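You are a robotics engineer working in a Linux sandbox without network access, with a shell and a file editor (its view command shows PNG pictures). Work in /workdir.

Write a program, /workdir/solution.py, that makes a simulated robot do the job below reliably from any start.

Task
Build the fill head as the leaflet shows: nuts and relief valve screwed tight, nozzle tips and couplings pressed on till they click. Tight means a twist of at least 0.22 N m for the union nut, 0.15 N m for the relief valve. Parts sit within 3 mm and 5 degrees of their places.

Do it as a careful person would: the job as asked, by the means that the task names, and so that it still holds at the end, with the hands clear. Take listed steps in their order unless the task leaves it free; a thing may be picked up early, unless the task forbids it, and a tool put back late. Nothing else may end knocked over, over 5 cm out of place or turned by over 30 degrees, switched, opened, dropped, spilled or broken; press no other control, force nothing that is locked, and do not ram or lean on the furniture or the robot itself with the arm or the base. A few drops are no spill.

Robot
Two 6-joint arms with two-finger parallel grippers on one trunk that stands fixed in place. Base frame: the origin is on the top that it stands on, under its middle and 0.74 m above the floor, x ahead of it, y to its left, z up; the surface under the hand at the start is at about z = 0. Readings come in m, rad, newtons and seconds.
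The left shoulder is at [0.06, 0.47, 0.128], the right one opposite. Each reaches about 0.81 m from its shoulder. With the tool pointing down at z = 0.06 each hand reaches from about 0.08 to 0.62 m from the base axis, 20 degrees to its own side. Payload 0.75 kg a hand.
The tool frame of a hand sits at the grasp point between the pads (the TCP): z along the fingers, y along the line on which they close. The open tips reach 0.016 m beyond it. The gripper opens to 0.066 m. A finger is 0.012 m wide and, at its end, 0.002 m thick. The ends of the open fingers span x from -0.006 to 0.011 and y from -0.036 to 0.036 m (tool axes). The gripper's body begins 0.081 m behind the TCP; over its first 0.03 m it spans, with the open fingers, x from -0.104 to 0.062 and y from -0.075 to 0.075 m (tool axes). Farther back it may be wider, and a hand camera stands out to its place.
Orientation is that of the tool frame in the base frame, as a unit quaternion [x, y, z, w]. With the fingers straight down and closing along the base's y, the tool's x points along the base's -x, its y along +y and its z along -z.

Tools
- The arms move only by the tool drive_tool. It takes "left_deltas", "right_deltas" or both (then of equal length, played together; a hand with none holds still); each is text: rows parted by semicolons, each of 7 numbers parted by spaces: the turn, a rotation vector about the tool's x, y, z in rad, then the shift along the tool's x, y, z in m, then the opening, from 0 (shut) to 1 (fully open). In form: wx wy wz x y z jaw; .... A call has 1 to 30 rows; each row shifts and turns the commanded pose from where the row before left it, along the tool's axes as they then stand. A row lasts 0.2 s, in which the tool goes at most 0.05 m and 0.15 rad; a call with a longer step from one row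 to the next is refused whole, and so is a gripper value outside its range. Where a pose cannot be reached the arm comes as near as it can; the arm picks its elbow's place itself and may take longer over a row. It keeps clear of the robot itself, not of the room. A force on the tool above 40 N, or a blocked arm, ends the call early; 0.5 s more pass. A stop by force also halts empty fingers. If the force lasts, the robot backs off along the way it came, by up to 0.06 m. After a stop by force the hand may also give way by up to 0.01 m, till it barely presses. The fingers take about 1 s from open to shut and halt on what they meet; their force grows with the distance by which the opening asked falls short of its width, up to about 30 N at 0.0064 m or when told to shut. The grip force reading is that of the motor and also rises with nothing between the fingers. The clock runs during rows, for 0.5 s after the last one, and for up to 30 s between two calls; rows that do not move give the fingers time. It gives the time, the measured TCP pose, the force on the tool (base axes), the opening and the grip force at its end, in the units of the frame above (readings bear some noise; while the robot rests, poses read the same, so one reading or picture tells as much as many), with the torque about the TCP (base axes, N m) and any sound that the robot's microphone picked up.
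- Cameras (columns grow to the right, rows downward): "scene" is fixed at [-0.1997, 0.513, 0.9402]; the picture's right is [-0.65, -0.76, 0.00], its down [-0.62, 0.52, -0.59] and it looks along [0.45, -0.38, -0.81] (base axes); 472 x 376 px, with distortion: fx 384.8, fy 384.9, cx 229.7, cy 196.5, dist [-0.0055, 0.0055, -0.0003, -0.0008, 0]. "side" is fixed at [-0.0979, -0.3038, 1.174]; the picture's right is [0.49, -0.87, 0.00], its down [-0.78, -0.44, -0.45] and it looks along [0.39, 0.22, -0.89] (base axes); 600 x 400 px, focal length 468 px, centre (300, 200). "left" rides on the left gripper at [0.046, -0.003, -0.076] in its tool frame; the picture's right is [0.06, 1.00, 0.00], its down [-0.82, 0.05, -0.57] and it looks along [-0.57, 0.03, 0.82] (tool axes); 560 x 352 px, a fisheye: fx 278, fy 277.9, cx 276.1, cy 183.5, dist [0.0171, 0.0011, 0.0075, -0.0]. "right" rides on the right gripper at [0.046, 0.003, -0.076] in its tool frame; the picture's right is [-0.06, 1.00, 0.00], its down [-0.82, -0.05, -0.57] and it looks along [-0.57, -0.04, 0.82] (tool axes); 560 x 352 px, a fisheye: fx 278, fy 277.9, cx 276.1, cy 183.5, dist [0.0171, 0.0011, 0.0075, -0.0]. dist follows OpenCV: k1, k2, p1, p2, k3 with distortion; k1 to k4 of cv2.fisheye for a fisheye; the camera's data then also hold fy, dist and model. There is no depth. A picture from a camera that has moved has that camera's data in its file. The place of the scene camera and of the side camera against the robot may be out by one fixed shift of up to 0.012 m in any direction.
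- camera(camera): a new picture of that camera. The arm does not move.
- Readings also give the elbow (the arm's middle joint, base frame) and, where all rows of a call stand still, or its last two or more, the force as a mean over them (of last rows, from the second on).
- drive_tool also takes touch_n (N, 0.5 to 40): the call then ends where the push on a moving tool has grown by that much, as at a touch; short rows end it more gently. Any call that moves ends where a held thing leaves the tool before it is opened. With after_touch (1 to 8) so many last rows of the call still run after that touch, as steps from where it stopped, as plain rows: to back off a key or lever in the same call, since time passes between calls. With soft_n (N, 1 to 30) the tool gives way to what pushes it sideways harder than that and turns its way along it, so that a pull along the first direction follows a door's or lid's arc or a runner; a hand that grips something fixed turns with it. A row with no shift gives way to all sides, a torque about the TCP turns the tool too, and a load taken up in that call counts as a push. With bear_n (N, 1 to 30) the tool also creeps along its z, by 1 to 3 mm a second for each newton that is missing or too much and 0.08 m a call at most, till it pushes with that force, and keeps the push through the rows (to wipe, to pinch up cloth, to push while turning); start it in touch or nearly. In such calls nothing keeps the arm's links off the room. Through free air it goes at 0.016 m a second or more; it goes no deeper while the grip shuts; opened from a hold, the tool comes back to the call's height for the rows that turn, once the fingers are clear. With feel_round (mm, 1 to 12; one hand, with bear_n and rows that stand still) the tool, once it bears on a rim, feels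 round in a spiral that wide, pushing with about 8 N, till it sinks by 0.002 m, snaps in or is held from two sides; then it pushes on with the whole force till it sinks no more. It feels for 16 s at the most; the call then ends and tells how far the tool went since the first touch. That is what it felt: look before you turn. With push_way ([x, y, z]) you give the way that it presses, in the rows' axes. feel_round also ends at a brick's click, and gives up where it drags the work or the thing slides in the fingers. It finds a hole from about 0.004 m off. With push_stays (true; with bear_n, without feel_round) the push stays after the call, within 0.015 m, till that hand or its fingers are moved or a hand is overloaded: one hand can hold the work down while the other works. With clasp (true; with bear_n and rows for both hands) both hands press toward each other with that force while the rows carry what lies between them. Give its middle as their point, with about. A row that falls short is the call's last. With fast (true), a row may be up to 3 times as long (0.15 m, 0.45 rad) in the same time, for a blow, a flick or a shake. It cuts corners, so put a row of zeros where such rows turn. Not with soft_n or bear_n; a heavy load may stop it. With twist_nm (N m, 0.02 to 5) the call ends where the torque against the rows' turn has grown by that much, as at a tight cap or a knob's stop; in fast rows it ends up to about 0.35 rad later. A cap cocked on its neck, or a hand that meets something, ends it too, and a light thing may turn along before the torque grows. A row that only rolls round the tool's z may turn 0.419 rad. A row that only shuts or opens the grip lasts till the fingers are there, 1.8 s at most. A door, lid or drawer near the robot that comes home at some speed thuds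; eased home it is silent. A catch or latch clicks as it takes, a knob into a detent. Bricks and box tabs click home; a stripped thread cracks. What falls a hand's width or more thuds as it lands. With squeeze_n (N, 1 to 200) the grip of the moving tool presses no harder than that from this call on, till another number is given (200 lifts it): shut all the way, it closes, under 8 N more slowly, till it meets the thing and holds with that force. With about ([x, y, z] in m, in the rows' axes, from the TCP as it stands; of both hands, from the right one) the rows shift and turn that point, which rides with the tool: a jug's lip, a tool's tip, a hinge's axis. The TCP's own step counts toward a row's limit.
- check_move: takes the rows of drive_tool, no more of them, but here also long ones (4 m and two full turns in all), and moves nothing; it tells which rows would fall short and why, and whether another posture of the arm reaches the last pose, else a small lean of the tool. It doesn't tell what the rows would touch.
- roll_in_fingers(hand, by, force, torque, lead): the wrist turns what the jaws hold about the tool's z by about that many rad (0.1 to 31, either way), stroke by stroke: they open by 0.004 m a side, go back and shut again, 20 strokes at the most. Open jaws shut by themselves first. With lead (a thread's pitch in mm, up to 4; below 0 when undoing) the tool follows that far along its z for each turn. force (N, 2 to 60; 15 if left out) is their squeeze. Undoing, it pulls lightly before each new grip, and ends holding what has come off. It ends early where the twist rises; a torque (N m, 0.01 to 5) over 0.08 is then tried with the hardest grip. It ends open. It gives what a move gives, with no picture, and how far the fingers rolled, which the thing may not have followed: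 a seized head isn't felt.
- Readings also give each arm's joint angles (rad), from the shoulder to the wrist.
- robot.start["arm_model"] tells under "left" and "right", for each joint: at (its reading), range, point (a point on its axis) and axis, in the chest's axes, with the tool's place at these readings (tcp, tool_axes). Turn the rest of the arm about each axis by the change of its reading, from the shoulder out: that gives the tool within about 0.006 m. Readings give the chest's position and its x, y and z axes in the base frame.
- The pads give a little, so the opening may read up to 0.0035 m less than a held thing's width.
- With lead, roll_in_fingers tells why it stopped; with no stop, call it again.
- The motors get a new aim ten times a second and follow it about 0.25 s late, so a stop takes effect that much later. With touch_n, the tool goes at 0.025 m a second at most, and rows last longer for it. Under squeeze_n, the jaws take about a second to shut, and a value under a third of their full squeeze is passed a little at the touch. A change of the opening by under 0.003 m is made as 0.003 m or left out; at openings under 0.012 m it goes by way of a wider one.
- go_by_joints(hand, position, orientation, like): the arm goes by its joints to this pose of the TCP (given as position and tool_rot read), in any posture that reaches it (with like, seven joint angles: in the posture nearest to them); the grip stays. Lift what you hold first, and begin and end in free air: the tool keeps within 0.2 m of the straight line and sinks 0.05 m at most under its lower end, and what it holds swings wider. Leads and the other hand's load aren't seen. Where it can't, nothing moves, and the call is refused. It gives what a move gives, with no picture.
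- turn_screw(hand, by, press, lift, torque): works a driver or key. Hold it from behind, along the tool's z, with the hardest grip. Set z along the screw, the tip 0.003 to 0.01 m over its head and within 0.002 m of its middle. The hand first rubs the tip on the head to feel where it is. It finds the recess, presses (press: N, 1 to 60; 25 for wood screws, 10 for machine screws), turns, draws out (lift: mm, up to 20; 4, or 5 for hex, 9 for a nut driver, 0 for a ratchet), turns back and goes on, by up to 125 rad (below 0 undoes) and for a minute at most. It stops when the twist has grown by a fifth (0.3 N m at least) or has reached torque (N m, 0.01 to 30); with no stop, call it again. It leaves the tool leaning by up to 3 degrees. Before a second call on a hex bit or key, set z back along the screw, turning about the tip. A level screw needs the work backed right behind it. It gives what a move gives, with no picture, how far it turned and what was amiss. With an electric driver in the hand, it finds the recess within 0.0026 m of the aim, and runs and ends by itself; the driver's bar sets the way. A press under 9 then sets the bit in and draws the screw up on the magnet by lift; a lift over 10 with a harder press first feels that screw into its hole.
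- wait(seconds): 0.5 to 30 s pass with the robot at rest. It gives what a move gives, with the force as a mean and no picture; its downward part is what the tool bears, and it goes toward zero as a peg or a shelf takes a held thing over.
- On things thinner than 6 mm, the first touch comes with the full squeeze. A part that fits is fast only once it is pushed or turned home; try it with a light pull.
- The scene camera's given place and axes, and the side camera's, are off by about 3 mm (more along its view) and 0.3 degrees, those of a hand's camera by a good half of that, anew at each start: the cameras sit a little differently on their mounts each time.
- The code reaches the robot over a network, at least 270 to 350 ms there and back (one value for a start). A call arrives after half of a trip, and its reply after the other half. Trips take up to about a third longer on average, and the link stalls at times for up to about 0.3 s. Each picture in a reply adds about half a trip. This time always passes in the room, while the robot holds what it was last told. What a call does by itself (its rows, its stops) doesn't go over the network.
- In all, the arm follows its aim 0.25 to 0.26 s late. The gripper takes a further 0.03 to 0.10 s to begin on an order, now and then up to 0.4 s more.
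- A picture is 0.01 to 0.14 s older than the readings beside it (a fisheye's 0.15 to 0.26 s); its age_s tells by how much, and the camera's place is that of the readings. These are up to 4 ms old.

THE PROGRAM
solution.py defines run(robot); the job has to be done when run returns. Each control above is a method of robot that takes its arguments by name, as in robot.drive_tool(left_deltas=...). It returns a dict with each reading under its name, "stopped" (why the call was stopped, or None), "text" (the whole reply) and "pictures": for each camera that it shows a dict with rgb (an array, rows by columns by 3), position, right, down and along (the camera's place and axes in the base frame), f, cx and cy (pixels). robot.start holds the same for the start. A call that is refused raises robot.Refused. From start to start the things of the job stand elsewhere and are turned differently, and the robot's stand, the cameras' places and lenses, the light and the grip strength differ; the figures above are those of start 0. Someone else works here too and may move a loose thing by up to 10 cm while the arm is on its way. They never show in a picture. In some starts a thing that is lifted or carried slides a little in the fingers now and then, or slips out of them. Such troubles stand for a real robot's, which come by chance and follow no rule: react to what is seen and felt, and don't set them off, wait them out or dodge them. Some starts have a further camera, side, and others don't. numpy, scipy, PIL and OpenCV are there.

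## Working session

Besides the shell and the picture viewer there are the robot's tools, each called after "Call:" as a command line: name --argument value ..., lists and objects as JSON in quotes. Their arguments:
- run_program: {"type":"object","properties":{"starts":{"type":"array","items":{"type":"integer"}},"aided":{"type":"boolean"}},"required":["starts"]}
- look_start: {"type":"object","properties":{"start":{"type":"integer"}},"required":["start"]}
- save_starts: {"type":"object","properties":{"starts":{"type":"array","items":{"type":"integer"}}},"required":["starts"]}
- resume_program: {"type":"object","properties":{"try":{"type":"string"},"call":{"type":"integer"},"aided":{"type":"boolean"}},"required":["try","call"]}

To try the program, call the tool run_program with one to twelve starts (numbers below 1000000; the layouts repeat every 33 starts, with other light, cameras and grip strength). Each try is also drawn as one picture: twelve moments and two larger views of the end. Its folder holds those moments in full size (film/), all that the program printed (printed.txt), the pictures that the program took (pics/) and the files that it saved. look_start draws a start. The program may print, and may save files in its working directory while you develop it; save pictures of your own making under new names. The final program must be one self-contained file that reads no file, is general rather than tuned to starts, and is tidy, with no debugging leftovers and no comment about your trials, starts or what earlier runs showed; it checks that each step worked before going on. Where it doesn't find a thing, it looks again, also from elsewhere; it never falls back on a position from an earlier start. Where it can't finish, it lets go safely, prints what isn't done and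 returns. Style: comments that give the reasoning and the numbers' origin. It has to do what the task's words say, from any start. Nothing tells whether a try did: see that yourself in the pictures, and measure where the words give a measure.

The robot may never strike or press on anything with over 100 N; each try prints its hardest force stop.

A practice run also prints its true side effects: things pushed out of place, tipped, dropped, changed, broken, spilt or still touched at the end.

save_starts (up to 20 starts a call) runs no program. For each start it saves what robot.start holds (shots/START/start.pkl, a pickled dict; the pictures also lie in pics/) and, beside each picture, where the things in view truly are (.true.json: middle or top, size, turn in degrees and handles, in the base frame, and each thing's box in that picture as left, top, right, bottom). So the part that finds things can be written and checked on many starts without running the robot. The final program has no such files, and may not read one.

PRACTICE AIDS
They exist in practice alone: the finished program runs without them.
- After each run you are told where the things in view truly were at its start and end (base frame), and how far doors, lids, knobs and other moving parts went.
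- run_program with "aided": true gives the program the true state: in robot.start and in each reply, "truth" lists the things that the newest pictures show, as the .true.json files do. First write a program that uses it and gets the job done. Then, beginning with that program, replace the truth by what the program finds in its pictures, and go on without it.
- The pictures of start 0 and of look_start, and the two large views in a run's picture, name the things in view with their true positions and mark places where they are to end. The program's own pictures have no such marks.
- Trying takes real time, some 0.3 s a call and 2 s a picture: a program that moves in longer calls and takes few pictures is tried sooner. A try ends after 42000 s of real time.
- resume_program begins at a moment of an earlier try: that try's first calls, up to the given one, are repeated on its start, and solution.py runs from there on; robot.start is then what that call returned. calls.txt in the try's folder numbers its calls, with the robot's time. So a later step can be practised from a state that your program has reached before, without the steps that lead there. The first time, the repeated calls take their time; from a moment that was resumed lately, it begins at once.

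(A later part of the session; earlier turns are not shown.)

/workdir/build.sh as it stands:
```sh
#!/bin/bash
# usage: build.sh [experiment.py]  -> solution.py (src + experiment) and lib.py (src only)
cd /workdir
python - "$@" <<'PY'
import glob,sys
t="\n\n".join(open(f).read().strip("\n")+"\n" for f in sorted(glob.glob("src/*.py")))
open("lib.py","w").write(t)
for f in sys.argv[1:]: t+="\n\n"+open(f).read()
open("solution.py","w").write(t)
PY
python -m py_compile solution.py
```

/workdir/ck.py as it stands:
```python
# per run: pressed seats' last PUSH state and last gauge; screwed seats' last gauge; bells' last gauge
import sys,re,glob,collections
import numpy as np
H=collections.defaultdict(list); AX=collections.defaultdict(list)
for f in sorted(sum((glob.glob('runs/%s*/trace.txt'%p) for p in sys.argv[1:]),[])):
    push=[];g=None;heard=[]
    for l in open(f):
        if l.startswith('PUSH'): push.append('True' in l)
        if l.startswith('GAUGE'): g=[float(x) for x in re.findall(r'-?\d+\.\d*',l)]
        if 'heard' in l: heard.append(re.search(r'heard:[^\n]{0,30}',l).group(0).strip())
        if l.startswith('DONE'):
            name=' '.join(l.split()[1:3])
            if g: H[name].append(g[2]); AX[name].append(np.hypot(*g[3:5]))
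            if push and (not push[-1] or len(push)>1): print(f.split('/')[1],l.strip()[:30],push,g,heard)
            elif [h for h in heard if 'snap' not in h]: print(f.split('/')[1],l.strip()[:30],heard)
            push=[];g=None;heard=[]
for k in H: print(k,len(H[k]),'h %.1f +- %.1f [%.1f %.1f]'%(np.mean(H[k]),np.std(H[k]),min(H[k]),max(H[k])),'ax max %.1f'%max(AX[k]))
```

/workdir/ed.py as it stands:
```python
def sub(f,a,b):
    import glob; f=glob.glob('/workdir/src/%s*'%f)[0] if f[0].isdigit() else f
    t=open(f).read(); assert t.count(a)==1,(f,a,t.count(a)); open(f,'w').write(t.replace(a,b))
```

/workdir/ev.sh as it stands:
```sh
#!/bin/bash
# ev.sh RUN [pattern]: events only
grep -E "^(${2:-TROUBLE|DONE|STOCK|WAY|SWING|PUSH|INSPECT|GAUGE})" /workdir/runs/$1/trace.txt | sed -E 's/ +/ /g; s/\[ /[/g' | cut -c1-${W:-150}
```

```bash
cd /workdir; cat src/20_shapes.py src/30_camera.py; sed -n 75,200p src/45_space.py
```

```text
# --------------------------------------------------------------------------
# Shapes. All sizes are measured from hand camera pictures, in mm.
# --------------------------------------------------------------------------

# An edge shows best in one mix of red, green and blue, higher on its inner side.
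# Steel takes the look of what it mirrors, so there any change of colour counts.
BRIGHT, DARK, NOT_GREEN = np.array([1.0, 0, 0]), np.array([-0.2, -0.6, -0.2]), np.array([0.8, -1.2, 0.4])
WARM, BLUE, RED, ANY = np.array([0.8, 0, -0.8]), np.array([-0.6, -0.3, 0.9]), np.array([0.5, -1.2, 0.3]), np.zeros(3)


def edge(points, tangents, outward, colour):
    """Edge samples as rows: point, tangent, a direction to the outer side, colour mix."""
    return np.hstack(np.broadcast_arrays(points, tangents, outward, colour))


def line_edge(a, b, outward, colour, step=4 * MM):
    a, b = np.asarray(a, float), np.asarray(b, float)
    count = max(2, int(norm(b - a) / step))
    s = (np.arange(count)[:, None] + 0.5) / count
    return edge(a + s * (b - a), unit(b - a), np.asarray(outward, float), colour)


def circle_edge(centre, radius, colour, count=20):
    a = np.arange(count) * 2 * np.pi / count
    radial = np.c_[np.cos(a), np.sin(a), 0 * a]
    return edge(centre + radius * radial, np.cross(Z, radial), radial, colour)


def moved_edges(T, edges):
    R = T[:3, :3].T
    return np.c_[apply(T, edges[:, :3]), edges[:, 3:6] @ R, edges[:, 6:9] @ R, edges[:, 9:]]


class Turned:
    """A solid of revolution about z, from its profile of (radius, height) pairs."""

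    def __init__(self, profile, colour=ANY):
        self.profile = np.array(profile, float) * MM
        self.colour = colour
        self.radius = self.profile[:, 0].max()
        self.length = self.profile[-1, 1]
        pairs = np.c_[self.profile[:-1], self.profile[1:]]
        self.cones = pairs[pairs[:, 3] > pairs[:, 1]]
        self.pieces = [np.vstack([circle_edge(z * Z, r, ANY)[:, :3] for r, z in cone.reshape(2, 2)]) for cone in self.cones]
        rings = [a + s * (b - a) for a, b in zip(self.profile, self.profile[1:])
                 for s in np.linspace(0, 1, 2 + int(norm(b - a) / (8 * MM)))]
        self.rings = np.unique(np.round(rings, 5), axis=0)
        self.skin = np.vstack([circle_edge(z * Z, r, ANY, 8 + int(r / (2 * MM)))[:, :3] for r, z in self.rings])

    def blocks(self, eye, points, grow=0.0):
        """Which of the lines of sight from the eye to the points pass through the solid."""
        d = (points - eye)[:, None]
        r0, z0, r1, z1 = self.cones.T
        dz = np.where(abs(d[..., 2]) < 1e-9, 1e-9, d[..., 2])
        ends = np.array([z0 - grow - eye[2], z1 + grow - eye[2]])[:, None] / dz
        first, last = np.maximum(ends.min(0), 0), np.minimum(ends.max(0), 1)
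        slope = (r1 - r0) / (z1 - z0 + 2 * grow)
        r_eye = r0 + grow + slope * (eye[2] - z0 + grow)
        a = (d[..., :2] ** 2).sum(-1) - (slope * dz) ** 2
        b = d[..., :2] @ eye[:2] - r_eye * slope * dz
        c = eye[:2] @ eye[:2] - r_eye ** 2
        t = np.array([first, last, np.clip(-b / np.maximum(a, 1e-12), first, last)])
        return ((first < last) & ((a * t * t + 2 * b * t + c).min(0) < 0)).any(1)

    def outline(self, eye, step=2 * MM):
        """The edge samples on the silhouette, as seen from the eye."""
        found = [circle_edge(z * Z, r, self.colour, max(10, int(2 * np.pi * r / step))) for r, z in self.profile]
        for r0, z0, r1, z1 in self.cones:
            cosine = (r0 + (r1 - r0) / (z1 - z0) * (eye[2] - z0)) / (norm(eye[:2]) + 1e-9)
            for side in (-1, 1) if abs(cosine) < 1 else ():
                radial = rot_z(heading(eye) + side * np.arccos(cosine)) @ X
                found.append(line_edge(r0 * radial + z0 * Z, r1 * radial + z1 * Z, radial, self.colour, step))
        found = np.vstack(found)
        sight = found[:, :3] - eye
        normal = unit(np.cross(sight, found[:, 3:6]))
        hit = [self.blocks(eye, eye + 2 * (sight + side * 0.15 * MM * normal)) for side in (1, -1)]
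        found[:, 6:9] = np.where(hit[0][:, None], -normal, normal)
        return found[hit[0] != hit[1]]

    def distance(self, points):
        """How far the points lie outside the solid; below zero inside."""
        r0, z0, r1, z1 = self.cones.T
        z = points[:, 2:]
        out = norm(points[:, :2])[:, None] - (r0 + (r1 - r0) * np.clip((z - z0) / (z1 - z0), 0, 1))
        up = np.maximum(z0 - z, z - z1)
        return (np.hypot(np.maximum(out, 0), np.maximum(up, 0)) + np.minimum(np.maximum(out, up), 0)).min(1)


class Box:
    def __init__(self, low, high):
        self.low, self.high = np.array(low) * MM, np.array(high) * MM
        self.corners = np.array(list(product(*zip(self.low, self.high))))
        self.pieces = [self.corners]
        grid = np.array(list(product(*(np.linspace(a, b, 2 + int((b - a) / (12 * MM)))
                                       for a, b in zip(self.low, self.high)))))
        self.skin = grid[self.distance(grid) > -0.1 * MM]

    def blocks(self, eye, points, grow=0.0):
        d = points - eye
        ends = (np.array([self.low - grow, self.high + grow]) - eye)[:, None] / np.where(abs(d) < 1e-9, 1e-9, d)
        return np.maximum(ends.min(0).max(1), 0) < np.minimum(ends.max(0).min(1), 1)

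    def distance(self, points):
        out = np.maximum(self.low - points, points - self.high)
        return norm(np.maximum(out, 0)) + np.minimum(out.max(1), 0)


class Hull:
    """The convex body round some corners."""

    def __init__(self, corners):
        hull = ConvexHull(corners)
        self.corners = corners[hull.vertices]
        self.planes = np.unique(np.round(hull.equations, 5), axis=0)
        self.low, self.high = corners.min(0), corners.max(0)

    def blocks(self, eye, points, grow=0.0):
        rate, outside = (points - eye) @ self.planes[:, :3].T, self.planes[:, :3] @ eye + self.planes[:, 3] - grow
        crossing = -outside / np.where(abs(rate) < 1e-9, 1e-9, rate)
        return np.where(rate < 0, crossing, 0).max(1, initial=0) < np.where(rate >= 0, crossing, 1).min(1, initial=1)

    def gap(self, columns, far):
        """The least distance from the body of points given as columns, if that is less than far."""
        beyond_box = np.maximum(self.low[:, None] - columns, columns - self.high[:, None]).max(0)
        near = beyond_box < far
        beyond_faces = (self.planes[:, :3] @ columns[:, near] + self.planes[:, 3:]).max(0)
        return np.maximum(beyond_faces, beyond_box[near]).min(initial=far)
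# --------------------------------------------------------------------------
# Hand camera pictures, and fitting a model's edges to them.
# --------------------------------------------------------------------------

# Corners of the finger on the tool's +y side, y counted from the pad at the tip.
FINGER = MM * np.array([[-1.5, 0, 15.7], [8.7, 0, 15.7], [-24.4, 6.2, -48.6], [17.7, 22.4, -30.3],
                        [-1.5, 2, 15.7], [8.7, 2, 15.7], [-19, 23, -30], [17.7, 4.5, -30.3],
                        [-27, 28, -49], [29, 28, -48], [29, 6.2, -48], [-19, 30, -73], [-19, 7, -73],
                        [20, 30, -73], [20, 7, -73]])
FULL_OPENING = 66.1 * MM


def finger_corners(width, side):
    return (FINGER + width / 2 * Y) * [1, side, 1]


def finger_edges(width):
    """The edges near the fingers' ends that the hand camera sees against the room."""
    found = []
    for side in (1, -1):
        far_tip, near_tip, inner, outer = finger_corners(width, side)[:4]
        found += [line_edge(far_tip, (far_tip + inner) / 2, -side * Y, DARK, 2 * MM),
                  line_edge(far_tip, near_tip, -side * Y, DARK, 1.5 * MM),
                  line_edge(near_tip, 0.3 * near_tip + 0.7 * outer, Z, DARK, 2.5 * MM)]
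    return np.vstack(found)


def picture_pose(picture):
    u, _, v = np.linalg.svd(np.array([picture["right"], picture["down"], picture["along"]], float).T)
    return frame(u @ v, picture["position"])


def sample(image, uv):
    flat = uv.astype(np.float32).reshape(len(uv), -1, 2)
    values = cv2.remap(image, flat, None, cv2.INTER_LINEAR, borderMode=cv2.BORDER_REPLICATE)
    return values.reshape(uv.shape[:-1] + image.shape[2:])


class View:
    """One fisheye picture. pose is the camera's in the room, mount its pose in the tool."""

    def __init__(self, picture, pose, mount, width, table_tint):
        self.rgb = picture["rgb"].astype(np.float32)
        self.focal = np.array([picture["f"], picture.get("fy", picture["f"])])
        self.centre = np.array([picture["cx"], picture["cy"]])
        self.bend = np.r_[np.asarray(picture["dist"])[::-1], 1.0]
        self.pose, self.mount, self.table_tint = pose, mount, table_tint
        rows, columns = self.rgb.shape[:2]
        # The lens leaves the corners black, and an edge needs some pixels on both sides.
        self.lit = np.zeros((rows, columns), np.uint8)
        self.lit[4:-4, 4:-4] = 1
        v, u = np.mgrid[:rows, :columns]
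        self.lit[np.hypot(u - columns / 2, v - rows / 2) > 0.53 * columns] = 0
        self.free = self.without(self.lit, self.cover([apply(pose @ invert(mount), finger_corners(width, side))
                                                       for side in (1, -1)]))

    def cover(self, pieces):
        """The pixels that these convex bodies, each given by corners in the room, cover."""
        mask = np.zeros_like(self.lit)
        for corners in pieces:
            if len(corners) < 20:       # the lens bends long edges
                s = np.linspace(0, 0.5, 5)[:, None, None, None]
                corners = (corners[:, None] * s + corners * (1 - s)).reshape(-1, 3)
            cv2.fillConvexPoly(mask, cv2.convexHull(np.round(8 * self.pixels(corners)).astype(np.int32)), 1, shift=3)
        return mask

    @staticmethod
    def without(mask, covered, margin=2):
        return mask > cv2.dilate(covered, np.ones((2 * margin + 1,) * 2, np.uint8))

    def tint(self):
        """How much greener than red, and than blue, each pixel is, whatever its brightness."""
        level = np.log(cv2.GaussianBlur(self.rgb, (0, 0), 0.7) + 8)
        return level[..., 1:2] - level[..., ::2]

    def foreign(self):
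        """0 where a pixel has the table's green, 1 where it is grey or of another colour."""
        return np.clip(((self.table_tint - self.tint()) / [0.2, 0.3]).max(-1), 0, 1)

    def project(self, points):
        r = np.hypot(points[..., 0], points[..., 1]) + 1e-12
        theta = np.minimum(np.arctan2(r, points[..., 2]), 1.7)
        return points[..., :2] * (theta * np.polyval(self.bend, theta ** 2) / r)[..., None] * self.focal + self.centre

    def pixels(self, points):
        """Where points of the room show in the picture."""
        return self.project(apply(invert(self.pose), points))

    def shows(self, uv, mask=None):
        mask = self.free if mask is None else mask
        u, v = np.moveaxis(np.clip(np.round(uv), 0, np.array(mask.shape[::-1]) - 1).astype(int), -1, 0)
        return mask[v, u] > 0


class Fit:
    """The pose of a model that best explains the picture, given a guess and its spread.

    guess is the model's pose in the camera, covariance that of a twist in the model's axes,
    and edges_from(eye) lists the edges to be seen from a point given in those axes.
    """

    NOISE = 3.0      # grey levels a pixel: a weaker step may be the grain of the picture

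    def __init__(self, view, guess, covariance, edges_from, mask=None):
        self.view, self.guess, self.edges_from, self.mask = view, guess, edges_from, mask
        self.prior = np.linalg.inv(covariance)
        self.twist, self.covariance, self.pose = np.zeros(6), covariance, guess
        self.matched, self.share, self.quality, self.merit = 0, 0.0, 0.0, -np.inf
        edges, uv, normals, slopes = self.in_view(guess)
        self.count = len(edges)
        if len(edges) < 8:
            return
        doubt = np.sqrt(np.percentile(np.einsum("ni,ij,nj->n", slopes, covariance, slopes), 80))
        if doubt < 1.5:
            self.refine(np.zeros(6), (4, 3, 2))
            return
        for start in self.starts(edges, normals, covariance, doubt):
            self.refine(start, (np.clip(doubt, 4, 12), np.clip(doubt / 2, 3, 6), 3, 2, 2))

    def in_view(self, pose):
        """The visible edge samples, their pixels and normals, and how a twist moves them."""
        edges = self.edges_from(invert(pose)[:3, 3])
        uv = self.view.project(apply(pose, edges[:, :3]))
        seen = self.view.shows(uv, self.mask)
        edges, uv = edges[seen], uv[seen]
        points = edges[:, :3]
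        flow = (self.view.project(apply(pose, points[:, None] + 1e-5 * np.eye(3))) - uv[:, None]) / 1e-5
        normals = unit(np.einsum("ni,nij->nj", edges[:, 3:6], flow))[:, ::-1] * [1, -1]
        shift = np.einsum("nij,nj->ni", flow, normals)
        side = np.where((shift * edges[:, 6:9]).sum(1, keepdims=True) < 0, -1, 1)
        return edges, uv, normals * side, np.c_[np.cross(points, shift), shift] * side

    @staticmethod
    def strength(change, colour):
        """How strongly a change of colour (inner minus outer side) is of the wanted kind."""
        return np.where(colour.any(-1), (change * colour).sum(-1), np.maximum(norm(change) / 1.7, change @ NOT_GREEN))

    def starts(self, edges, normals, covariance, doubt, tries=1500):
        """The few best of many poses drawn from the spread, judged on a blurred picture."""
        blur = float(np.clip(doubt / 4, 1, 5))
        image = cv2.GaussianBlur(self.view.rgb, (0, 0), blur)
        every = slice(None, None, max(1, len(edges) // 70))
        edges, normals = edges[every], normals[every]
        twists = np.random.default_rng(0).normal(0, 1.2, (tries, 6)) @ np.linalg.cholesky(covariance).T
        turns = Rotation.from_rotvec(twists[:, :3]).as_matrix()
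        uv = self.view.project(apply(self.guess, edges[:, :3] @ turns.transpose(0, 2, 1) + twists[:, None, 3:]))
        step = self.strength(sample(image, uv - blur * normals) - sample(image, uv + blur * normals), edges[:, 9:])
        score = np.where(self.view.shows(uv, self.mask), np.tanh(step / 25), 0.2).sum(1)
        return [np.zeros(6)] + list(twists[np.argsort(-score)[:4]])

    def search(self, uv, normals, colour, reach):
        """The offset along each normal of the best edge within reach, and its strength."""
        s = np.arange(-round(reach) - 1, round(reach) + 1.1, 0.5)
        line = uv[:, None] + normals[:, None] * s[:, None]
        across = normals[:, None, ::-1] * [1, -1]
        values = sum(sample(self.view.rgb, line + k * across) for k in (-1, 0, 1)) / 3
        change = cv2.GaussianBlur(values[:, :-2] - values[:, 2:], (5, 1), 1.0)
        step, s, k = self.strength(change, colour[:, None]), s[1:-1], np.arange(len(uv))
        peak = (step[:, 1:-1] >= step[:, :-2]) & (step[:, 1:-1] > step[:, 2:])
        merit = np.sqrt(np.maximum(step[:, 1:-1], 0)) * peak * np.exp(-0.5 * (s[1:-1] / reach) ** 2)
        i = merit.argmax(1) + 1
        before, top, after = step[k, i - 1], step[k, i], step[k, i + 1]
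        fine = np.clip(0.5 * (before - after) / np.minimum(before - 2 * top + after, -1e-6), -1, 1)
        return s[i] + 0.5 * fine, top * peak[k, i - 1]

    def refine(self, twist, reaches):
        pose = self.guess @ from_twist(twist)
        for reach in reaches:
            edges, uv, normals, slopes = self.in_view(pose)
            if len(edges) < 8:
                return
            offset, step = self.search(uv, normals, edges[:, 9:], reach)
            # Samples scatter by 0.3 pixel, and neighbours share their errors.
            trust = np.clip(step / self.NOISE - 1, 0, 1) / (0.3 ** 2 * (1 + len(edges) / 25))
            move = np.zeros(6)
            for softness in np.geomspace(reach, max(0.9, reach / 4), 5):
                weight = trust / (1 + ((offset - slopes @ move) / softness) ** 2) ** 2
                information = slopes.T @ (slopes * weight[:, None]) + self.prior
                move = np.linalg.solve(information, slopes.T @ (weight * offset) - self.prior @ twist)
            pose = pose @ from_twist(move)
            twist = to_twist(invert(self.guess) @ pose)
        miss = offset - slopes @ move
        quality = np.tanh(step / (3 * self.NOISE)) * np.exp(-0.5 * (miss / 0.7) ** 2)
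        merit = (quality - 0.25).sum() - 0.5 * twist @ self.prior @ twist
        if merit > self.merit:
            good = (abs(miss) < 1) & (step > 1.5 * self.NOISE)
            self.merit, self.matched, self.share, self.quality = merit, good.sum(), good.mean(), quality.mean()
            self.twist, self.pose, self.covariance = twist, pose, np.linalg.inv(information)

    def correct(self, covariance, sensitivity=np.eye(6)):
        """The change and the new covariance of a state that had this share in the guess and its spread."""
        gain = covariance @ sensitivity.T @ self.prior
        return gain @ self.twist, covariance - gain @ (np.linalg.inv(self.prior) - self.covariance) @ gain.T

    def surprise(self):
        """How many standard deviations the pose found lies from the guess."""
        return np.sqrt(self.twist @ self.prior @ self.twist)


                return [*vias, goal]
        raise Trouble("no free way for the " + arm.side + " arm")


def sweep(change):
    """About how far any point of the hand goes for this change of the joints."""
    return norm(change * [0.55, 0.55, 0.4, 0.17, 0.22, 0.13])


def raised(arm, q, up, back):
    """The posture with the wrist higher and drawn back, and the tool turned as little as may be."""
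    T = arm.forward(q)
    wrist = T[:3, 3] - HAND * T[:3, 2] - arm.shoulder
    height = min(wrist[2] + up, max(wrist[2], 0.46))
    out = np.clip(norm(wrist[:2]) - back, min(norm(wrist[:2]), 0.25), np.sqrt(0.59 ** 2 - height ** 2))
    lifted = arm.inverse(shifted(T, np.r_[unit(wrist[:2]) * out, height] - wrist))
    return q if lifted is None else np.clip(lifted, LOWEST, HIGHEST)
```

```bash
cd /workdir; cat > e22.py <<'E'
from ed import sub
sub('58','''# How often a grip (kind, arm, lean) has come to nothing; it costs that much more.''','''# How often a grip (kind, arm, style) has come to nothing, which adds to its cost, or setting a part down.''')
E
python e22.py; ./build.sh x_dev.py; rm -rf runs/04[5-9]*/views/* runs/051_start{29,30,35,53,56,57}/views; df -h /workdir | tail -1
```

```text
/dev/vda        252G  4.2G   77G   6% /
```

Call:
run_program --starts '[71,72,73,74,75,76,77,78]'

```text
start 71: the program ran to its end; ended at 2578 s after 1240 calls; force stops 0; side effects: none; picture: runs/053_start71/film.png
truly, at the start (base frame, m): fill tube middle [0.338, 0.395, 0.066], turned -76.0 degrees; can bell middle [0.362, -0.198, 0.015], turned -163.0 degrees; fill tube middle [0.349, 0.352, 0.066], turned -76.0 degrees; can bell middle [0.091, -0.32, 0.015], turned -3.0 degrees; fill tube middle [0.361, 0.308, 0.066], turned -76.0 degrees; can bell middle [0.539, -0.239, 0.015], turned 24.0 degrees; fill tube middle [0.372, 0.265, 0.066], turned -76.0 degrees; can bell middle [0.498, -0.34, 0.015], turned 176.0 degrees; union nut middle [0.456, 0.246, 0.009], turned -154.0 degrees; nozzle tip middle [0.252, -0.235, 0.009], turned -162.0 degrees; union nut middle [0.186, 0.015, 0.009], turned -135.0 degrees; nozzle tip middle [0.437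, -0.265, 0.009], turned -174.0 degrees; union nut middle [0.167, 0.367, 0.009], turned -142.0 degrees; nozzle tip middle [0.473, -0.189, 0.009], turned -33.0 degrees; union nut middle [0.159, 0.092, 0.009], turned -31.0 degrees; nozzle tip middle [0.305, -0.386, 0.009], turned 90.0 degrees
truly, at the end (base frame, m): fill tube middle [0.332, 0.125, 0.102], turned -108.0 degrees; can bell middle [0.331, -0.086, 0.081], turned -169.0 degrees; fill tube middle [0.332, 0.055, 0.102], turned -126.0 degrees; can bell middle [0.333, 0.125, 0.081], turned 33.0 degrees; fill tube middle [0.332, -0.016, 0.102], turned -151.0 degrees; can bell middle [0.332, -0.015, 0.081], turned -5.0 degrees; fill tube middle [0.332, -0.086, 0.102], turned -160.0 degrees; can bell middle [0.331, 0.056, 0.081], turned 120.0 degrees; union nut middle [0.332, 0.055, 0.057], turned -166.0 degrees; nozzle tip middle [0.332, -0.086, 0.16], turned 41.0 degrees; union nut middle [0.332, -0.085, 0.057], turned -143.0 degrees; nozzle tip middle [0.332, 0.056, 0.16], turned 121.0 degrees; union nut middle [0.332, 0.125, 0.057], turned -93.0 degrees; nozzle tip middle [0.332, -0.016, 0.16], turned 108.0 degrees; union nut middle [0.332, -0.015, 0.057], turned -112.0 degrees; nozzle tip middle [0.332, 0.125, 0.16], turned 1.0 degrees
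The fill head is complete.

start 72: the program ran to its end; ended at 3208 s after 1706 calls; force stops 0; side effects: none; picture: runs/053_start72/film.png
truly, at the start (base frame, m): fill tube middle [0.413, 0.211, 0.066], turned -79.0 degrees; can bell middle [0.28, -0.424, 0.015], turned 63.0 degrees; fill tube middle [0.422, 0.167, 0.066], turned -79.0 degrees; can bell middle [0.156, -0.172, 0.015], turned 17.0 degrees; fill tube middle [0.431, 0.123, 0.066], turned -79.0 degrees; can bell middle [0.394, -0.147, 0.015], turned 77.0 degrees; fill tube middle [0.44, 0.079, 0.066], turned -79.0 degrees; can bell middle [0.474, -0.355, 0.015], turned 64.0 degrees; union nut middle [0.143, -0.058, 0.009], turned -140.0 degrees; nozzle tip middle [0.213, -0.516, 0.009], turned -101.0 degrees; union nut middle [0.478, -0.009, 0.009], turned -5.0 degrees; nozzle tip middle [0.341, -0.544, 0.009], turned 171.0 degrees; union nut middle [0.203, 0.22, 0.009], turned 0.0 degrees; nozzle tip middle [0.41, -0.424, 0.009], turned -32.0 degrees; union nut middle [0.241, 0.12, 0.009], turned -3.0 degrees; nozzle tip middle [0.477, -0.534, 0.009], turned -87.0 degrees
truly, at the end (base frame, m): fill tube middle [0.332, 0.025, 0.102], turned -105.0 degrees; can bell middle [0.332, 0.025, 0.081], turned 105.0 degrees; fill tube middle [0.332, -0.045, 0.102], turned -143.0 degrees; can bell middle [0.332, -0.115, 0.081], turned 7.0 degrees; fill tube middle [0.332, -0.115, 0.102], turned -142.0 degrees; can bell middle [0.332, -0.185, 0.081], turned 121.0 degrees; fill tube middle [0.332, -0.185, 0.102], turned -86.0 degrees; can bell middle [0.332, -0.045, 0.081], turned 103.0 degrees; union nut middle [0.332, -0.185, 0.057], turned 155.0 degrees; nozzle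 tip middle [0.332, 0.025, 0.16], turned 8.0 degrees; union nut middle [0.332, -0.115, 0.057], turned -50.0 degrees; union nut middle [0.332, 0.025, 0.057], turned -54.0 degrees; union nut middle [0.332, -0.045, 0.057], turned -127.0 degrees; nozzle tip middle [0.332, -0.045, 0.16], turned -10.0 degrees; relief valve middle [0.281, -0.08, 0.065], turned 164.0 degrees; beer coupling middle [0.281, -0.01, 0.072], turned -168.0 degrees
union nut 1: the union nut is not where it was
nozzle tip 3: the right arm would meet the robot's own body
The fill head is complete.

start 73: the program ran to its end; ended at 2908 s after 1492 calls; force stops 0; side effects: none; picture: runs/053_start73/film.png
truly, at the start (base frame, m): fill tube middle [0.358, 0.405, 0.066], turned -85.0 degrees; can bell middle [0.394, -0.007, 0.015], turned 73.0 degrees; fill tube middle [0.362, 0.36, 0.066], turned -85.0 degrees; can bell middle [0.181, -0.143, 0.015], turned 108.0 degrees; fill tube middle [0.365, 0.315, 0.066], turned -85.0 degrees; can bell middle [0.336, -0.531, 0.015], turned 156.0 degrees; fill tube middle [0.369, 0.27, 0.066], turned -85.0 degrees; can bell middle [0.524, -0.309, 0.015], turned -117.0 degrees; union nut middle [0.18, 0.252, 0.009], turned -23.0 degrees; nozzle tip middle [0.395, -0.339, 0.009], turned 102.0 degrees; union nut middle [0.484, 0.358, 0.009], turned -28.0 degrees; nozzle tip middle [0.179, -0.226, 0.009], turned 134.0 degrees; union nut middle [0.466, 0.178, 0.009], turned -152.0 degrees; nozzle tip middle [0.471, -0.2, 0.009], turned 73.0 degrees; union nut middle [0.398, 0.101, 0.009], turned -165.0 degrees; nozzle tip middle [0.166, -0.047, 0.009], turned -61.0 degrees
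truly, at the end (base frame, m): fill tube middle [0.332, 0.125, 0.102], turned -126.0 degrees; can bell middle [0.333, -0.086, 0.081], turned 155.0 degrees; fill tube middle [0.332, 0.055, 0.102], turned -146.0 degrees; can bell middle [0.332, -0.015, 0.081], turned 101.0 degrees; fill tube middle [0.332, -0.015, 0.102], turned -92.0 degrees; can bell middle [0.332, 0.125, 0.081], turned -91.0 degrees; fill tube middle [0.332, -0.085, 0.102], turned -165.0 degrees; can bell middle [0.331, 0.055, 0.081], turned -138.0 degrees; union nut middle [0.332, 0.055, 0.057], turned -22.0 degrees; nozzle tip middle [0.332, 0.125, 0.16], turned 7.0 degrees; union nut middle [0.332, 0.125, 0.057], turned 60.0 degrees; nozzle tip middle [0.332, 0.055, 0.16], turned -9.0 degrees; union nut middle [0.332, -0.015, 0.057], turned -138.0 degrees; nozzle tip middle [0.331, -0.016, 0.16], turned -8.0 degrees; union nut middle [0.332, -0.085, 0.057], turned -37.0 degrees; nozzle tip middle [0.332, -0.085, 0.16], turned 1.0 degrees
The fill head is complete.

start 74: the program ran to its end; ended at 3003 s after 1514 calls; force stops 3, the hardest at 41 N; side effects: none; picture: runs/053_start74/film.png
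truly, at the start (base frame, m): fill tube middle [0.31, 0.411, 0.066], turned -95.0 degrees; can bell middle [0.523, -0.429, 0.015], turned 24.0 degrees; fill tube middle [0.306, 0.367, 0.066], turned -95.0 degrees; can bell middle [0.328, -0.242, 0.015], turned 70.0 degrees; fill tube middle [0.303, 0.322, 0.066], turned -95.0 degrees; can bell middle [0.403, 0.085, 0.015], turned 47.0 degrees; fill tube middle [0.299, 0.277, 0.066], turned -95.0 degrees; can bell middle [0.202, -0.353, 0.015], turned -95.0 degrees; union nut middle [0.453, 0.171, 0.009], turned 126.0 degrees; nozzle tip middle [0.124, -0.178, 0.009], turned -116.0 degrees; union nut middle [0.382, 0.23, 0.009], turned -164.0 degrees; nozzle tip middle [0.469, -0.189, 0.009], turned 176.0 degrees; union nut middle [0.16, 0.235, 0.009], turned -58.0 degrees; nozzle tip middle [0.434, -0.108, 0.009], turned -42.0 degrees; union nut middle [0.213, 0.412, 0.009], turned 168.0 degrees; nozzle tip middle [0.304, -0.427, 0.009], turned -40.0 degrees
truly, at the end (base frame, m): fill tube middle [0.332, 0.125, 0.102], turned -124.0 degrees; can bell middle [0.332, 0.125, 0.081], turned 152.0 degrees; fill tube middle [0.332, 0.055, 0.102], turned -142.0 degrees; can bell middle [0.332, -0.085, 0.081], turned 93.0 degrees; fill tube middle [0.332, -0.015, 0.102], turned -146.0 degrees; can bell middle [0.331, -0.015, 0.081], turned 90.0 degrees; fill tube middle [0.332, -0.085, 0.102], turned -170.0 degrees; can bell middle [0.332, 0.055, 0.081], turned 151.0 degrees; union nut middle [0.332, -0.085, 0.057], turned -153.0 degrees; nozzle tip middle [0.332, 0.056, 0.16], turned -88.0 degrees; union nut middle [0.332, -0.015, 0.057], turned -98.0 degrees; nozzle tip middle [0.332, -0.015, 0.16], turned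 77.0 degrees; union nut middle [0.332, 0.055, 0.057], turned -68.0 degrees; nozzle tip middle [0.332, -0.086, 0.16], turned -11.0 degrees; union nut middle [0.332, 0.125, 0.057], turned -75.0 degrees; nozzle tip middle [0.332, 0.125, 0.16], turned -23.0 degrees
nozzle tip 3: the nozzle tip 3 is stuck above its seat
nozzle tip 3: the nozzle tip 3 is stuck above its seat
nozzle tip 3: the nozzle tip 3 is stuck above its seat
nozzle tip 3: the nozzle tip 3 is stuck above its seat
The fill head is complete.

start 75: the program ran to its end; ended at 3089 s after 1467 calls; force stops 0; side effects: none; picture: runs/053_start75/film.png
truly, at the start (base frame, m): fill tube middle [0.336, 0.347, 0.066], turned -70.0 degrees; can bell middle [0.448, -0.074, 0.015], turned -33.0 degrees; fill tube middle [0.352, 0.305, 0.066], turned -70.0 degrees; can bell middle [0.246, -0.402, 0.015], turned -57.0 degrees; fill tube middle [0.367, 0.263, 0.066], turned -70.0 degrees; can bell middle [0.639, -0.444, 0.015], turned -149.0 degrees; fill tube middle [0.383, 0.221, 0.066], turned -70.0 degrees; can bell middle [0.344, -0.336, 0.015], turned -18.0 degrees; union nut middle [0.566, 0.119, 0.009], turned 63.0 degrees; nozzle tip middle [0.449, -0.382, 0.009], turned 147.0 degrees; union nut middle [0.208, -0.147, 0.009], turned 103.0 degrees; nozzle tip middle [0.135, -0.14, 0.009], turned 143.0 degrees; union nut middle [0.156, 0.235, 0.009], turned 109.0 degrees; nozzle tip middle [0.506, -0.297, 0.009], turned 125.0 degrees; union nut middle [0.598, 0.26, 0.009], turned -37.0 degrees; nozzle tip middle [0.235, -0.492, 0.009], turned 48.0 degrees
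truly, at the end (base frame, m): fill tube middle [0.332, 0.025, 0.102], turned -113.0 degrees; can bell middle [0.332, -0.114, 0.081], turned -29.0 degrees; fill tube middle [0.332, -0.045, 0.102], turned -144.0 degrees; can bell middle [0.331, -0.045, 0.081], turned -21.0 degrees; fill tube middle [0.332, -0.115, 0.102], turned -154.0 degrees; can bell middle [0.332, 0.026, 0.081], turned 175.0 degrees; fill tube middle [0.332, -0.185, 0.102], turned -157.0 degrees; can bell middle [0.332, -0.184, 0.081], turned -1.0 degrees; union nut middle [0.332, -0.115, 0.057], turned 22.0 degrees; nozzle tip middle [0.332, -0.045, 0.16], turned 68.0 degrees; union nut middle [0.332, -0.185, 0.057], turned 114.0 degrees; nozzle tip middle [0.332, -0.115, 0.16], turned 39.0 degrees; union nut middle [0.332, -0.045, 0.057], turned 4.0 degrees; nozzle tip middle [0.332, -0.185, 0.16], turned -68.0 degrees; union nut middle [0.332, 0.025, 0.057], turned -100.0 degrees; nozzle tip middle [0.332, 0.025, 0.16], turned 54.0 degrees
union nut 2: the union nut has slipped out of the fingers
The fill head is complete.

start 76: the program ran to its end; ended at 3305 s after 1582 calls; force stops 0; side effects: none; picture: runs/053_start76/film.png
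truly, at the start (base frame, m): fill tube middle [0.422, 0.382, 0.066], turned -67.0 degrees; can bell middle [0.261, -0.224, 0.015], turned 87.0 degrees; fill tube middle [0.44, 0.34, 0.066], turned -67.0 degrees; can bell middle [0.479, -0.171, 0.015], turned -70.0 degrees; fill tube middle [0.457, 0.299, 0.066], turned -67.0 degrees; can bell middle [0.398, -0.049, 0.015], turned 173.0 degrees; fill tube middle [0.475, 0.257, 0.066], turned -67.0 degrees; can bell middle [0.513, -0.337, 0.015], turned 63.0 degrees; union nut middle [0.223, 0.333, 0.009], turned -64.0 degrees; nozzle tip middle [0.422, -0.366, 0.009], turned 159.0 degrees; union nut middle [0.394, 0.077, 0.009], turned 115.0 degrees; nozzle tip middle [0.188, -0.135, 0.009], turned -75.0 degrees; union nut middle [0.438, 0.167, 0.009], turned 92.0 degrees; nozzle tip middle [0.609, -0.319, 0.009], turned -22.0 degrees; union nut middle [0.322, 0.475, 0.009], turned -17.0 degrees; nozzle tip middle [0.408, -0.313, 0.009], turned -73.0 degrees
truly, at the end (base frame, m): fill tube middle [0.332, 0.125, 0.102], turned -112.0 degrees; can bell middle [0.332, 0.054, 0.081], turned -18.0 degrees; fill tube middle [0.332, 0.055, 0.102], turned -81.0 degrees; can bell middle [0.332, -0.014, 0.081], turned -46.0 degrees; fill tube middle [0.332, -0.015, 0.102], turned -91.0 degrees; can bell middle [0.331, -0.084, 0.081], turned -135.0 degrees; fill tube middle [0.332, -0.085, 0.102], turned -156.0 degrees; can bell middle [0.332, 0.126, 0.081], turned 165.0 degrees; union nut middle [0.332, 0.055, 0.057], turned 98.0 degrees; nozzle tip middle [0.332, 0.055, 0.16], turned 7.0 degrees; union nut middle [0.332, -0.085, 0.057], turned -124.0 degrees; nozzle tip middle [0.331, -0.085, 0.16], turned 46.0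 degrees; union nut middle [0.332, -0.015, 0.057], turned 161.0 degrees; nozzle tip middle [0.332, 0.125, 0.16], turned -37.0 degrees; union nut middle [0.332, 0.125, 0.057], turned 51.0 degrees; nozzle tip middle [0.332, -0.015, 0.16], turned 37.0 degrees
can bell 3: the can bell is not where it was
The fill head is complete.

start 77: the program ran to its end; ended at 3150 s after 1437 calls; force stops 0; side effects: none; picture: runs/053_start77/film.png
truly, at the start (base frame, m): fill tube middle [0.423, 0.403, 0.066], turned -60.0 degrees; can bell middle [0.411, -0.013, 0.015], turned -100.0 degrees; fill tube middle [0.445, 0.364, 0.066], turned -60.0 degrees; can bell middle [0.404, -0.098, 0.015], turned 114.0 degrees; fill tube middle [0.468, 0.325, 0.066], turned -60.0 degrees; can bell middle [0.183, -0.072, 0.015], turned -101.0 degrees; fill tube middle [0.49, 0.286, 0.066], turned -60.0 degrees; can bell middle [0.261, -0.372, 0.015], turned -83.0 degrees; union nut middle [0.433, 0.066, 0.009], turned 121.0 degrees; nozzle tip middle [0.283, -0.197, 0.009], turned 97.0 degrees; union nut middle [0.154, 0.149, 0.009], turned 102.0 degrees; nozzle tip middle [0.505, -0.212, 0.009], turned -111.0 degrees; union nut middle [0.284, 0.254, 0.009], turned -155.0 degrees; nozzle tip middle [0.269, -0.315, 0.009], turned 3.0 degrees; union nut middle [0.073, 0.121, 0.009], turned -161.0 degrees; nozzle tip middle [0.436, -0.356, 0.009], turned -19.0 degrees
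truly, at the end (base frame, m): fill tube middle [0.332, 0.125, 0.102], turned -106.0 degrees; can bell middle [0.332, -0.016, 0.081], turned 18.0 degrees; fill tube middle [0.332, 0.055, 0.102], turned -92.0 degrees; can bell middle [0.331, -0.085, 0.081], turned 143.0 degrees; fill tube middle [0.332, -0.015, 0.102], turned -92.0 degrees; can bell middle [0.331, 0.055, 0.081], turned -73.0 degrees; fill tube middle [0.332, -0.086, 0.102], turned -158.0 degrees; can bell middle [0.332, 0.126, 0.081], turned -29.0 degrees; union nut middle [0.332, 0.125, 0.057], turned -75.0 degrees; nozzle tip middle [0.332, -0.086, 0.16], turned 31.0 degrees; union nut middle [0.332, -0.085, 0.057], turned 93.0 degrees; nozzle tip middle [0.332, -0.016, 0.16], turned 82.0 degrees; union nut middle [0.332, -0.015, 0.057], turned 12.0 degrees; nozzle tip middle [0.332, 0.055, 0.16], turned -8.0 degrees; union nut middle [0.332, 0.055, 0.057], turned -155.0 degrees; nozzle tip middle [0.332, 0.125, 0.16], turned -34.0 degrees
union nut 4: the union nut has slipped out of the fingers
The fill head is complete.

start 78: the program ran to its end; ended at 2711 s after 1411 calls; force stops 0; side effects: none; picture: runs/053_start78/film.png
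truly, at the start (base frame, m): fill tube middle [0.38, 0.348, 0.066], turned -107.0 degrees; can bell middle [0.377, -0.07, 0.015], turned 124.0 degrees; fill tube middle [0.367, 0.305, 0.066], turned -107.0 degrees; can bell middle [0.038, -0.239, 0.015], turned -152.0 degrees; fill tube middle [0.353, 0.262, 0.066], turned -107.0 degrees; can bell middle [0.153, 0.054, 0.015], turned -13.0 degrees; fill tube middle [0.34, 0.219, 0.066], turned -107.0 degrees; can bell middle [0.3, -0.48, 0.015], turned 81.0 degrees; union nut middle [0.344, 0.083, 0.009], turned 162.0 degrees; nozzle tip middle [0.154, -0.2, 0.009], turned -89.0 degrees; union nut middle [0.071, 0.052, 0.009], turned 78.0 degrees; nozzle tip middle [0.363, -0.307, 0.009], turned -165.0 degrees; union nut middle [0.22, 0.386, 0.009], turned -151.0 degrees; nozzle tip middle [0.341, -0.251, 0.009], turned -167.0 degrees; union nut middle [0.151, 0.176, 0.009], turned 140.0 degrees; nozzle tip middle [0.399, -0.358, 0.009], turned 146.0 degrees
truly, at the end (base frame, m): fill tube middle [0.282, 0.075, 0.102], turned -153.0 degrees; can bell middle [0.281, -0.136, 0.081], turned 139.0 degrees; fill tube middle [0.282, 0.005, 0.102], turned -141.0 degrees; can bell middle [0.282, 0.005, 0.081], turned 175.0 degrees; fill tube middle [0.282, -0.066, 0.102], turned -159.0 degrees; can bell middle [0.282, -0.065, 0.081], turned -48.0 degrees; fill tube middle [0.282, -0.136, 0.102], turned -166.0 degrees; can bell middle [0.281, 0.075, 0.081], turned -6.0 degrees; union nut middle [0.282, -0.135, 0.057], turned -177.0 degrees; nozzle tip middle [0.282, -0.066, 0.16], turned 82.0 degrees; union nut middle [0.282, -0.065, 0.057], turned 83.0 degrees; nozzle tip middle [0.282, 0.005, 0.16], turned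 103.0 degrees; union nut middle [0.282, 0.075, 0.057], turned -78.0 degrees; nozzle tip middle [0.282, -0.136, 0.16], turned 74.0 degrees; union nut middle [0.282, 0.005, 0.057], turned -20.0 degrees; nozzle tip middle [0.282, 0.076, 0.16], turned 122.0 degrees
The fill head is complete.
```

```bash
cd /workdir; rm -rf runs/053*/pics; sed -i 's/ stops so far: [0-9]*, the hardest at [0-9]* N//' runs/053*/trace.txt; python ck.py 053; ./ev.sh 053_start72 | sed -n '/DONE can bell 1/,$p'; ./ev.sh 053_start74 | sed -n '/DONE nozzle tip 4/,/DONE nozzle tip 3/p'
```

```text
053_start73 DONE black coupling on BEER 14 [False, True] [0.0, 0.2, 0.8, 0.6, -0.3] ['heard: snap']
053_start74 DONE nozzle tip 3 1272 2542s c [False, False, False, False, False, True] [-0.2, -0.4, 0.4, -0.3, -0.3] ['heard: snap']
053_start75 DONE black coupling on BEER 14 [True, True] [0.3, 0.7, 1.1, 0.7, -0.7] ['heard: snap']
053_start76 DONE nozzle tip 3 1297 2735s c [False, True] [0.0, -0.1, -0.1, 0.3, 0.5] ['heard: snap']
053_start78 DONE black coupling on BEER 14 [True, True] [0.4, 0.1, 0.7, 0.1, -0.2] ['heard: snap']
relief valve 8 h -0.2 +- 0.3 [-0.6 0.3] ax max 1.4
fill tube 32 h -0.3 +- 0.5 [-1.3 1.0] ax max 0.7
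union nut 32 h -0.1 +- 0.3 [-0.6 0.5] ax max 0.7
can bell 32 h 0.5 +- 0.3 [-0.1 1.1] ax max 0.8
nozzle tip 32 h 0.2 +- 0.4 [-0.6 1.1] ax max 1.7
grey coupling 8 h 0.4 +- 0.1 [0.2 0.6] ax max 0.8
black coupling 8 h 0.6 +- 0.3 [0.1 1.1] ax max 1.1
DONE can bell 1 947 2170s cpu 81 mem 277
WAY nozzle tip 4 [412. -420. 10.] r-52(2.1+2.6) > r0(0.7+1.0)
WAY nozzle tip 4 [98. -141. 12.] r0(0.8+1.0)
PUSH clicked True
GAUGE nozzle tip 4 [-0.2 -0.1 -0.4] ax [0.5 0.4]
DONE nozzle tip 4 994 2257s cpu 86 mem 277
WAY nozzle tip 3 [215. -512. 9.] r37(4.3+1.9) > r0(0.7+1.0)
TROUBLE the right arm would meet the robot's own body < send follow glide take bring
STOCK 1084 2450s cpu 101 mem 279 views 213..248 missing [] rack 1 leaflet 2
WAY nozzle tip 3 [215. -512. 9.] NONE
WAY nozzle tip 3 [343. -540. 9.] r90(1.0+1.0) > r37(5.6+2.9) > r0(0.7+1.0)
WAY nozzle tip 3 [121. -59. 9.] r37(5.7+2.9) > r0(0.7+1.0)
WAY nozzle tip 3 [99. -139. 12.] r0(0.8+1.0)
PUSH clicked True
GAUGE nozzle tip 3 [-0.2 0.3 0.3] ax [0.3 0.6]
DONE nozzle tip 3 1167 2581s cpu 113 mem 279
WAY nozzle tip 2 [215. -512. 9.] NONE
WAY nozzle tip 2 [478. -529. 10.] r-52(2.1+2.6) > r0(0.7+1.6)
WAY nozzle tip 2 [99. -139. 12.] r0(0.8+1.6)
PUSH clicked True
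GAUGE nozzle tip 2 [-0.5 -0.5 1.1] ax [0.2 0.7]
DONE nozzle tip 2 1225 2674s cpu 119 mem 279
WAY nozzle tip 1 [215. -512. 9.] NONE
WAY removal nozzle tip [215. -512. 9.] ('right', '90/270/0.5', '1.0', array([168., -40.]))
WAY nozzle tip 1 [180. -41. 9.] l-90(1.1+1.0) > r-52(2.6+2.8) > l0(0.7+1.6)
WAY nozzle tip 1 [120. -61. 9.] r-52(2.6+2.7) > l0(0.7+1.6)
WAY nozzle tip 1 [120. -59. 12.] l0(0.8+1.6)
PUSH clicked True
GAUGE nozzle tip 1 [0.1 0. 0.2] ax [-0. 0.8]
DONE nozzle tip 1 1575 2965s cpu 140 mem 279
WAY grey coupling on GAS [180. 40. 11.] r90(0.8+0.5) > r37(4.5+2.0) > r0(0.5+2.3)
WAY grey coupling on GAS [179. 0. 12.] r37(4.7+1.9) > r0(0.5+2.3)
WAY grey coupling on GAS [158. -102. 23.] r0(0.8+2.3)
PUSH clicked True
GAUGE grey coupling on GAS [0.7 -0.3 0.2] ax [-0.6 0.1]
DONE grey coupling on GAS 1650 3103s cpu 152 mem 279
WAY black coupling on BEER [97. 118. 10.] r37(4.2+1.9) > r0(0.5+2.3)
WAY black coupling on BEER [158. -101. 25.] r0(0.3+2.3)
PUSH clicked True
GAUGE black coupling on BEER [0.8 0.3 0.3] ax [-0.6 0.1]
DONE black coupling on BEER 1704 3199s cpu 160 mem 279
DONE nozzle tip 4 1061 2179s cpu 81 mem 264
WAY nozzle tip 3 [465. -189. 9.] r37(3.2+1.9) > r-12(1.1+1.2)
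WAY nozzle tip 3 [179. -121. 12.] r-12(1.0+1.2)
PUSH clicked False
GAUGE nozzle tip 3 [0.7 1. 2.9] ax [-1.7 -4.6]
PUSH clicked False
GAUGE nozzle tip 3 [0.4 0.7 3.4] ax [-1. -3.8]
INSPECT True
TROUBLE the nozzle tip 3 is stuck above its seat < step assemble run run <module>
GAUGE nozzle tip 3 [0.5 0.9 3.7] ax [-0.7 -4.8]
INSPECT True
PUSH clicked False
GAUGE nozzle tip 3 [0.5 0.7 4.2] ax [-3.2 -7.8]
INSPECT True
TROUBLE the nozzle tip 3 is stuck above its seat < step assemble run run <module>
GAUGE nozzle tip 3 [-0.5 -0.3 0.3] ax [2.1 0.2]
INSPECT True
PUSH clicked False
GAUGE nozzle tip 3 [0. 0.2 4.4] ax [-1.8 -3.4]
INSPECT True
TROUBLE the nozzle tip 3 is stuck above its seat < step assemble run run <module>
GAUGE nozzle tip 3 [0.1 0. 5.8] ax [-2.3 -4.8]
INSPECT True
PUSH clicked False
GAUGE nozzle tip 3 [0. -0.3 4.1] ax [-4. 3.1]
INSPECT True
TROUBLE the nozzle tip 3 is stuck above its seat < step assemble run run <module>
GAUGE nozzle tip 3 [0. -0.4 4.2] ax [-5.1 0.8]
INSPECT True
PUSH clicked True
GAUGE nozzle tip 3 [-0.2 -0.4 0.4] ax [-0.3 -0.3]
INSPECT True
DONE nozzle tip 3 1272 2542s cpu 103 mem 264
```

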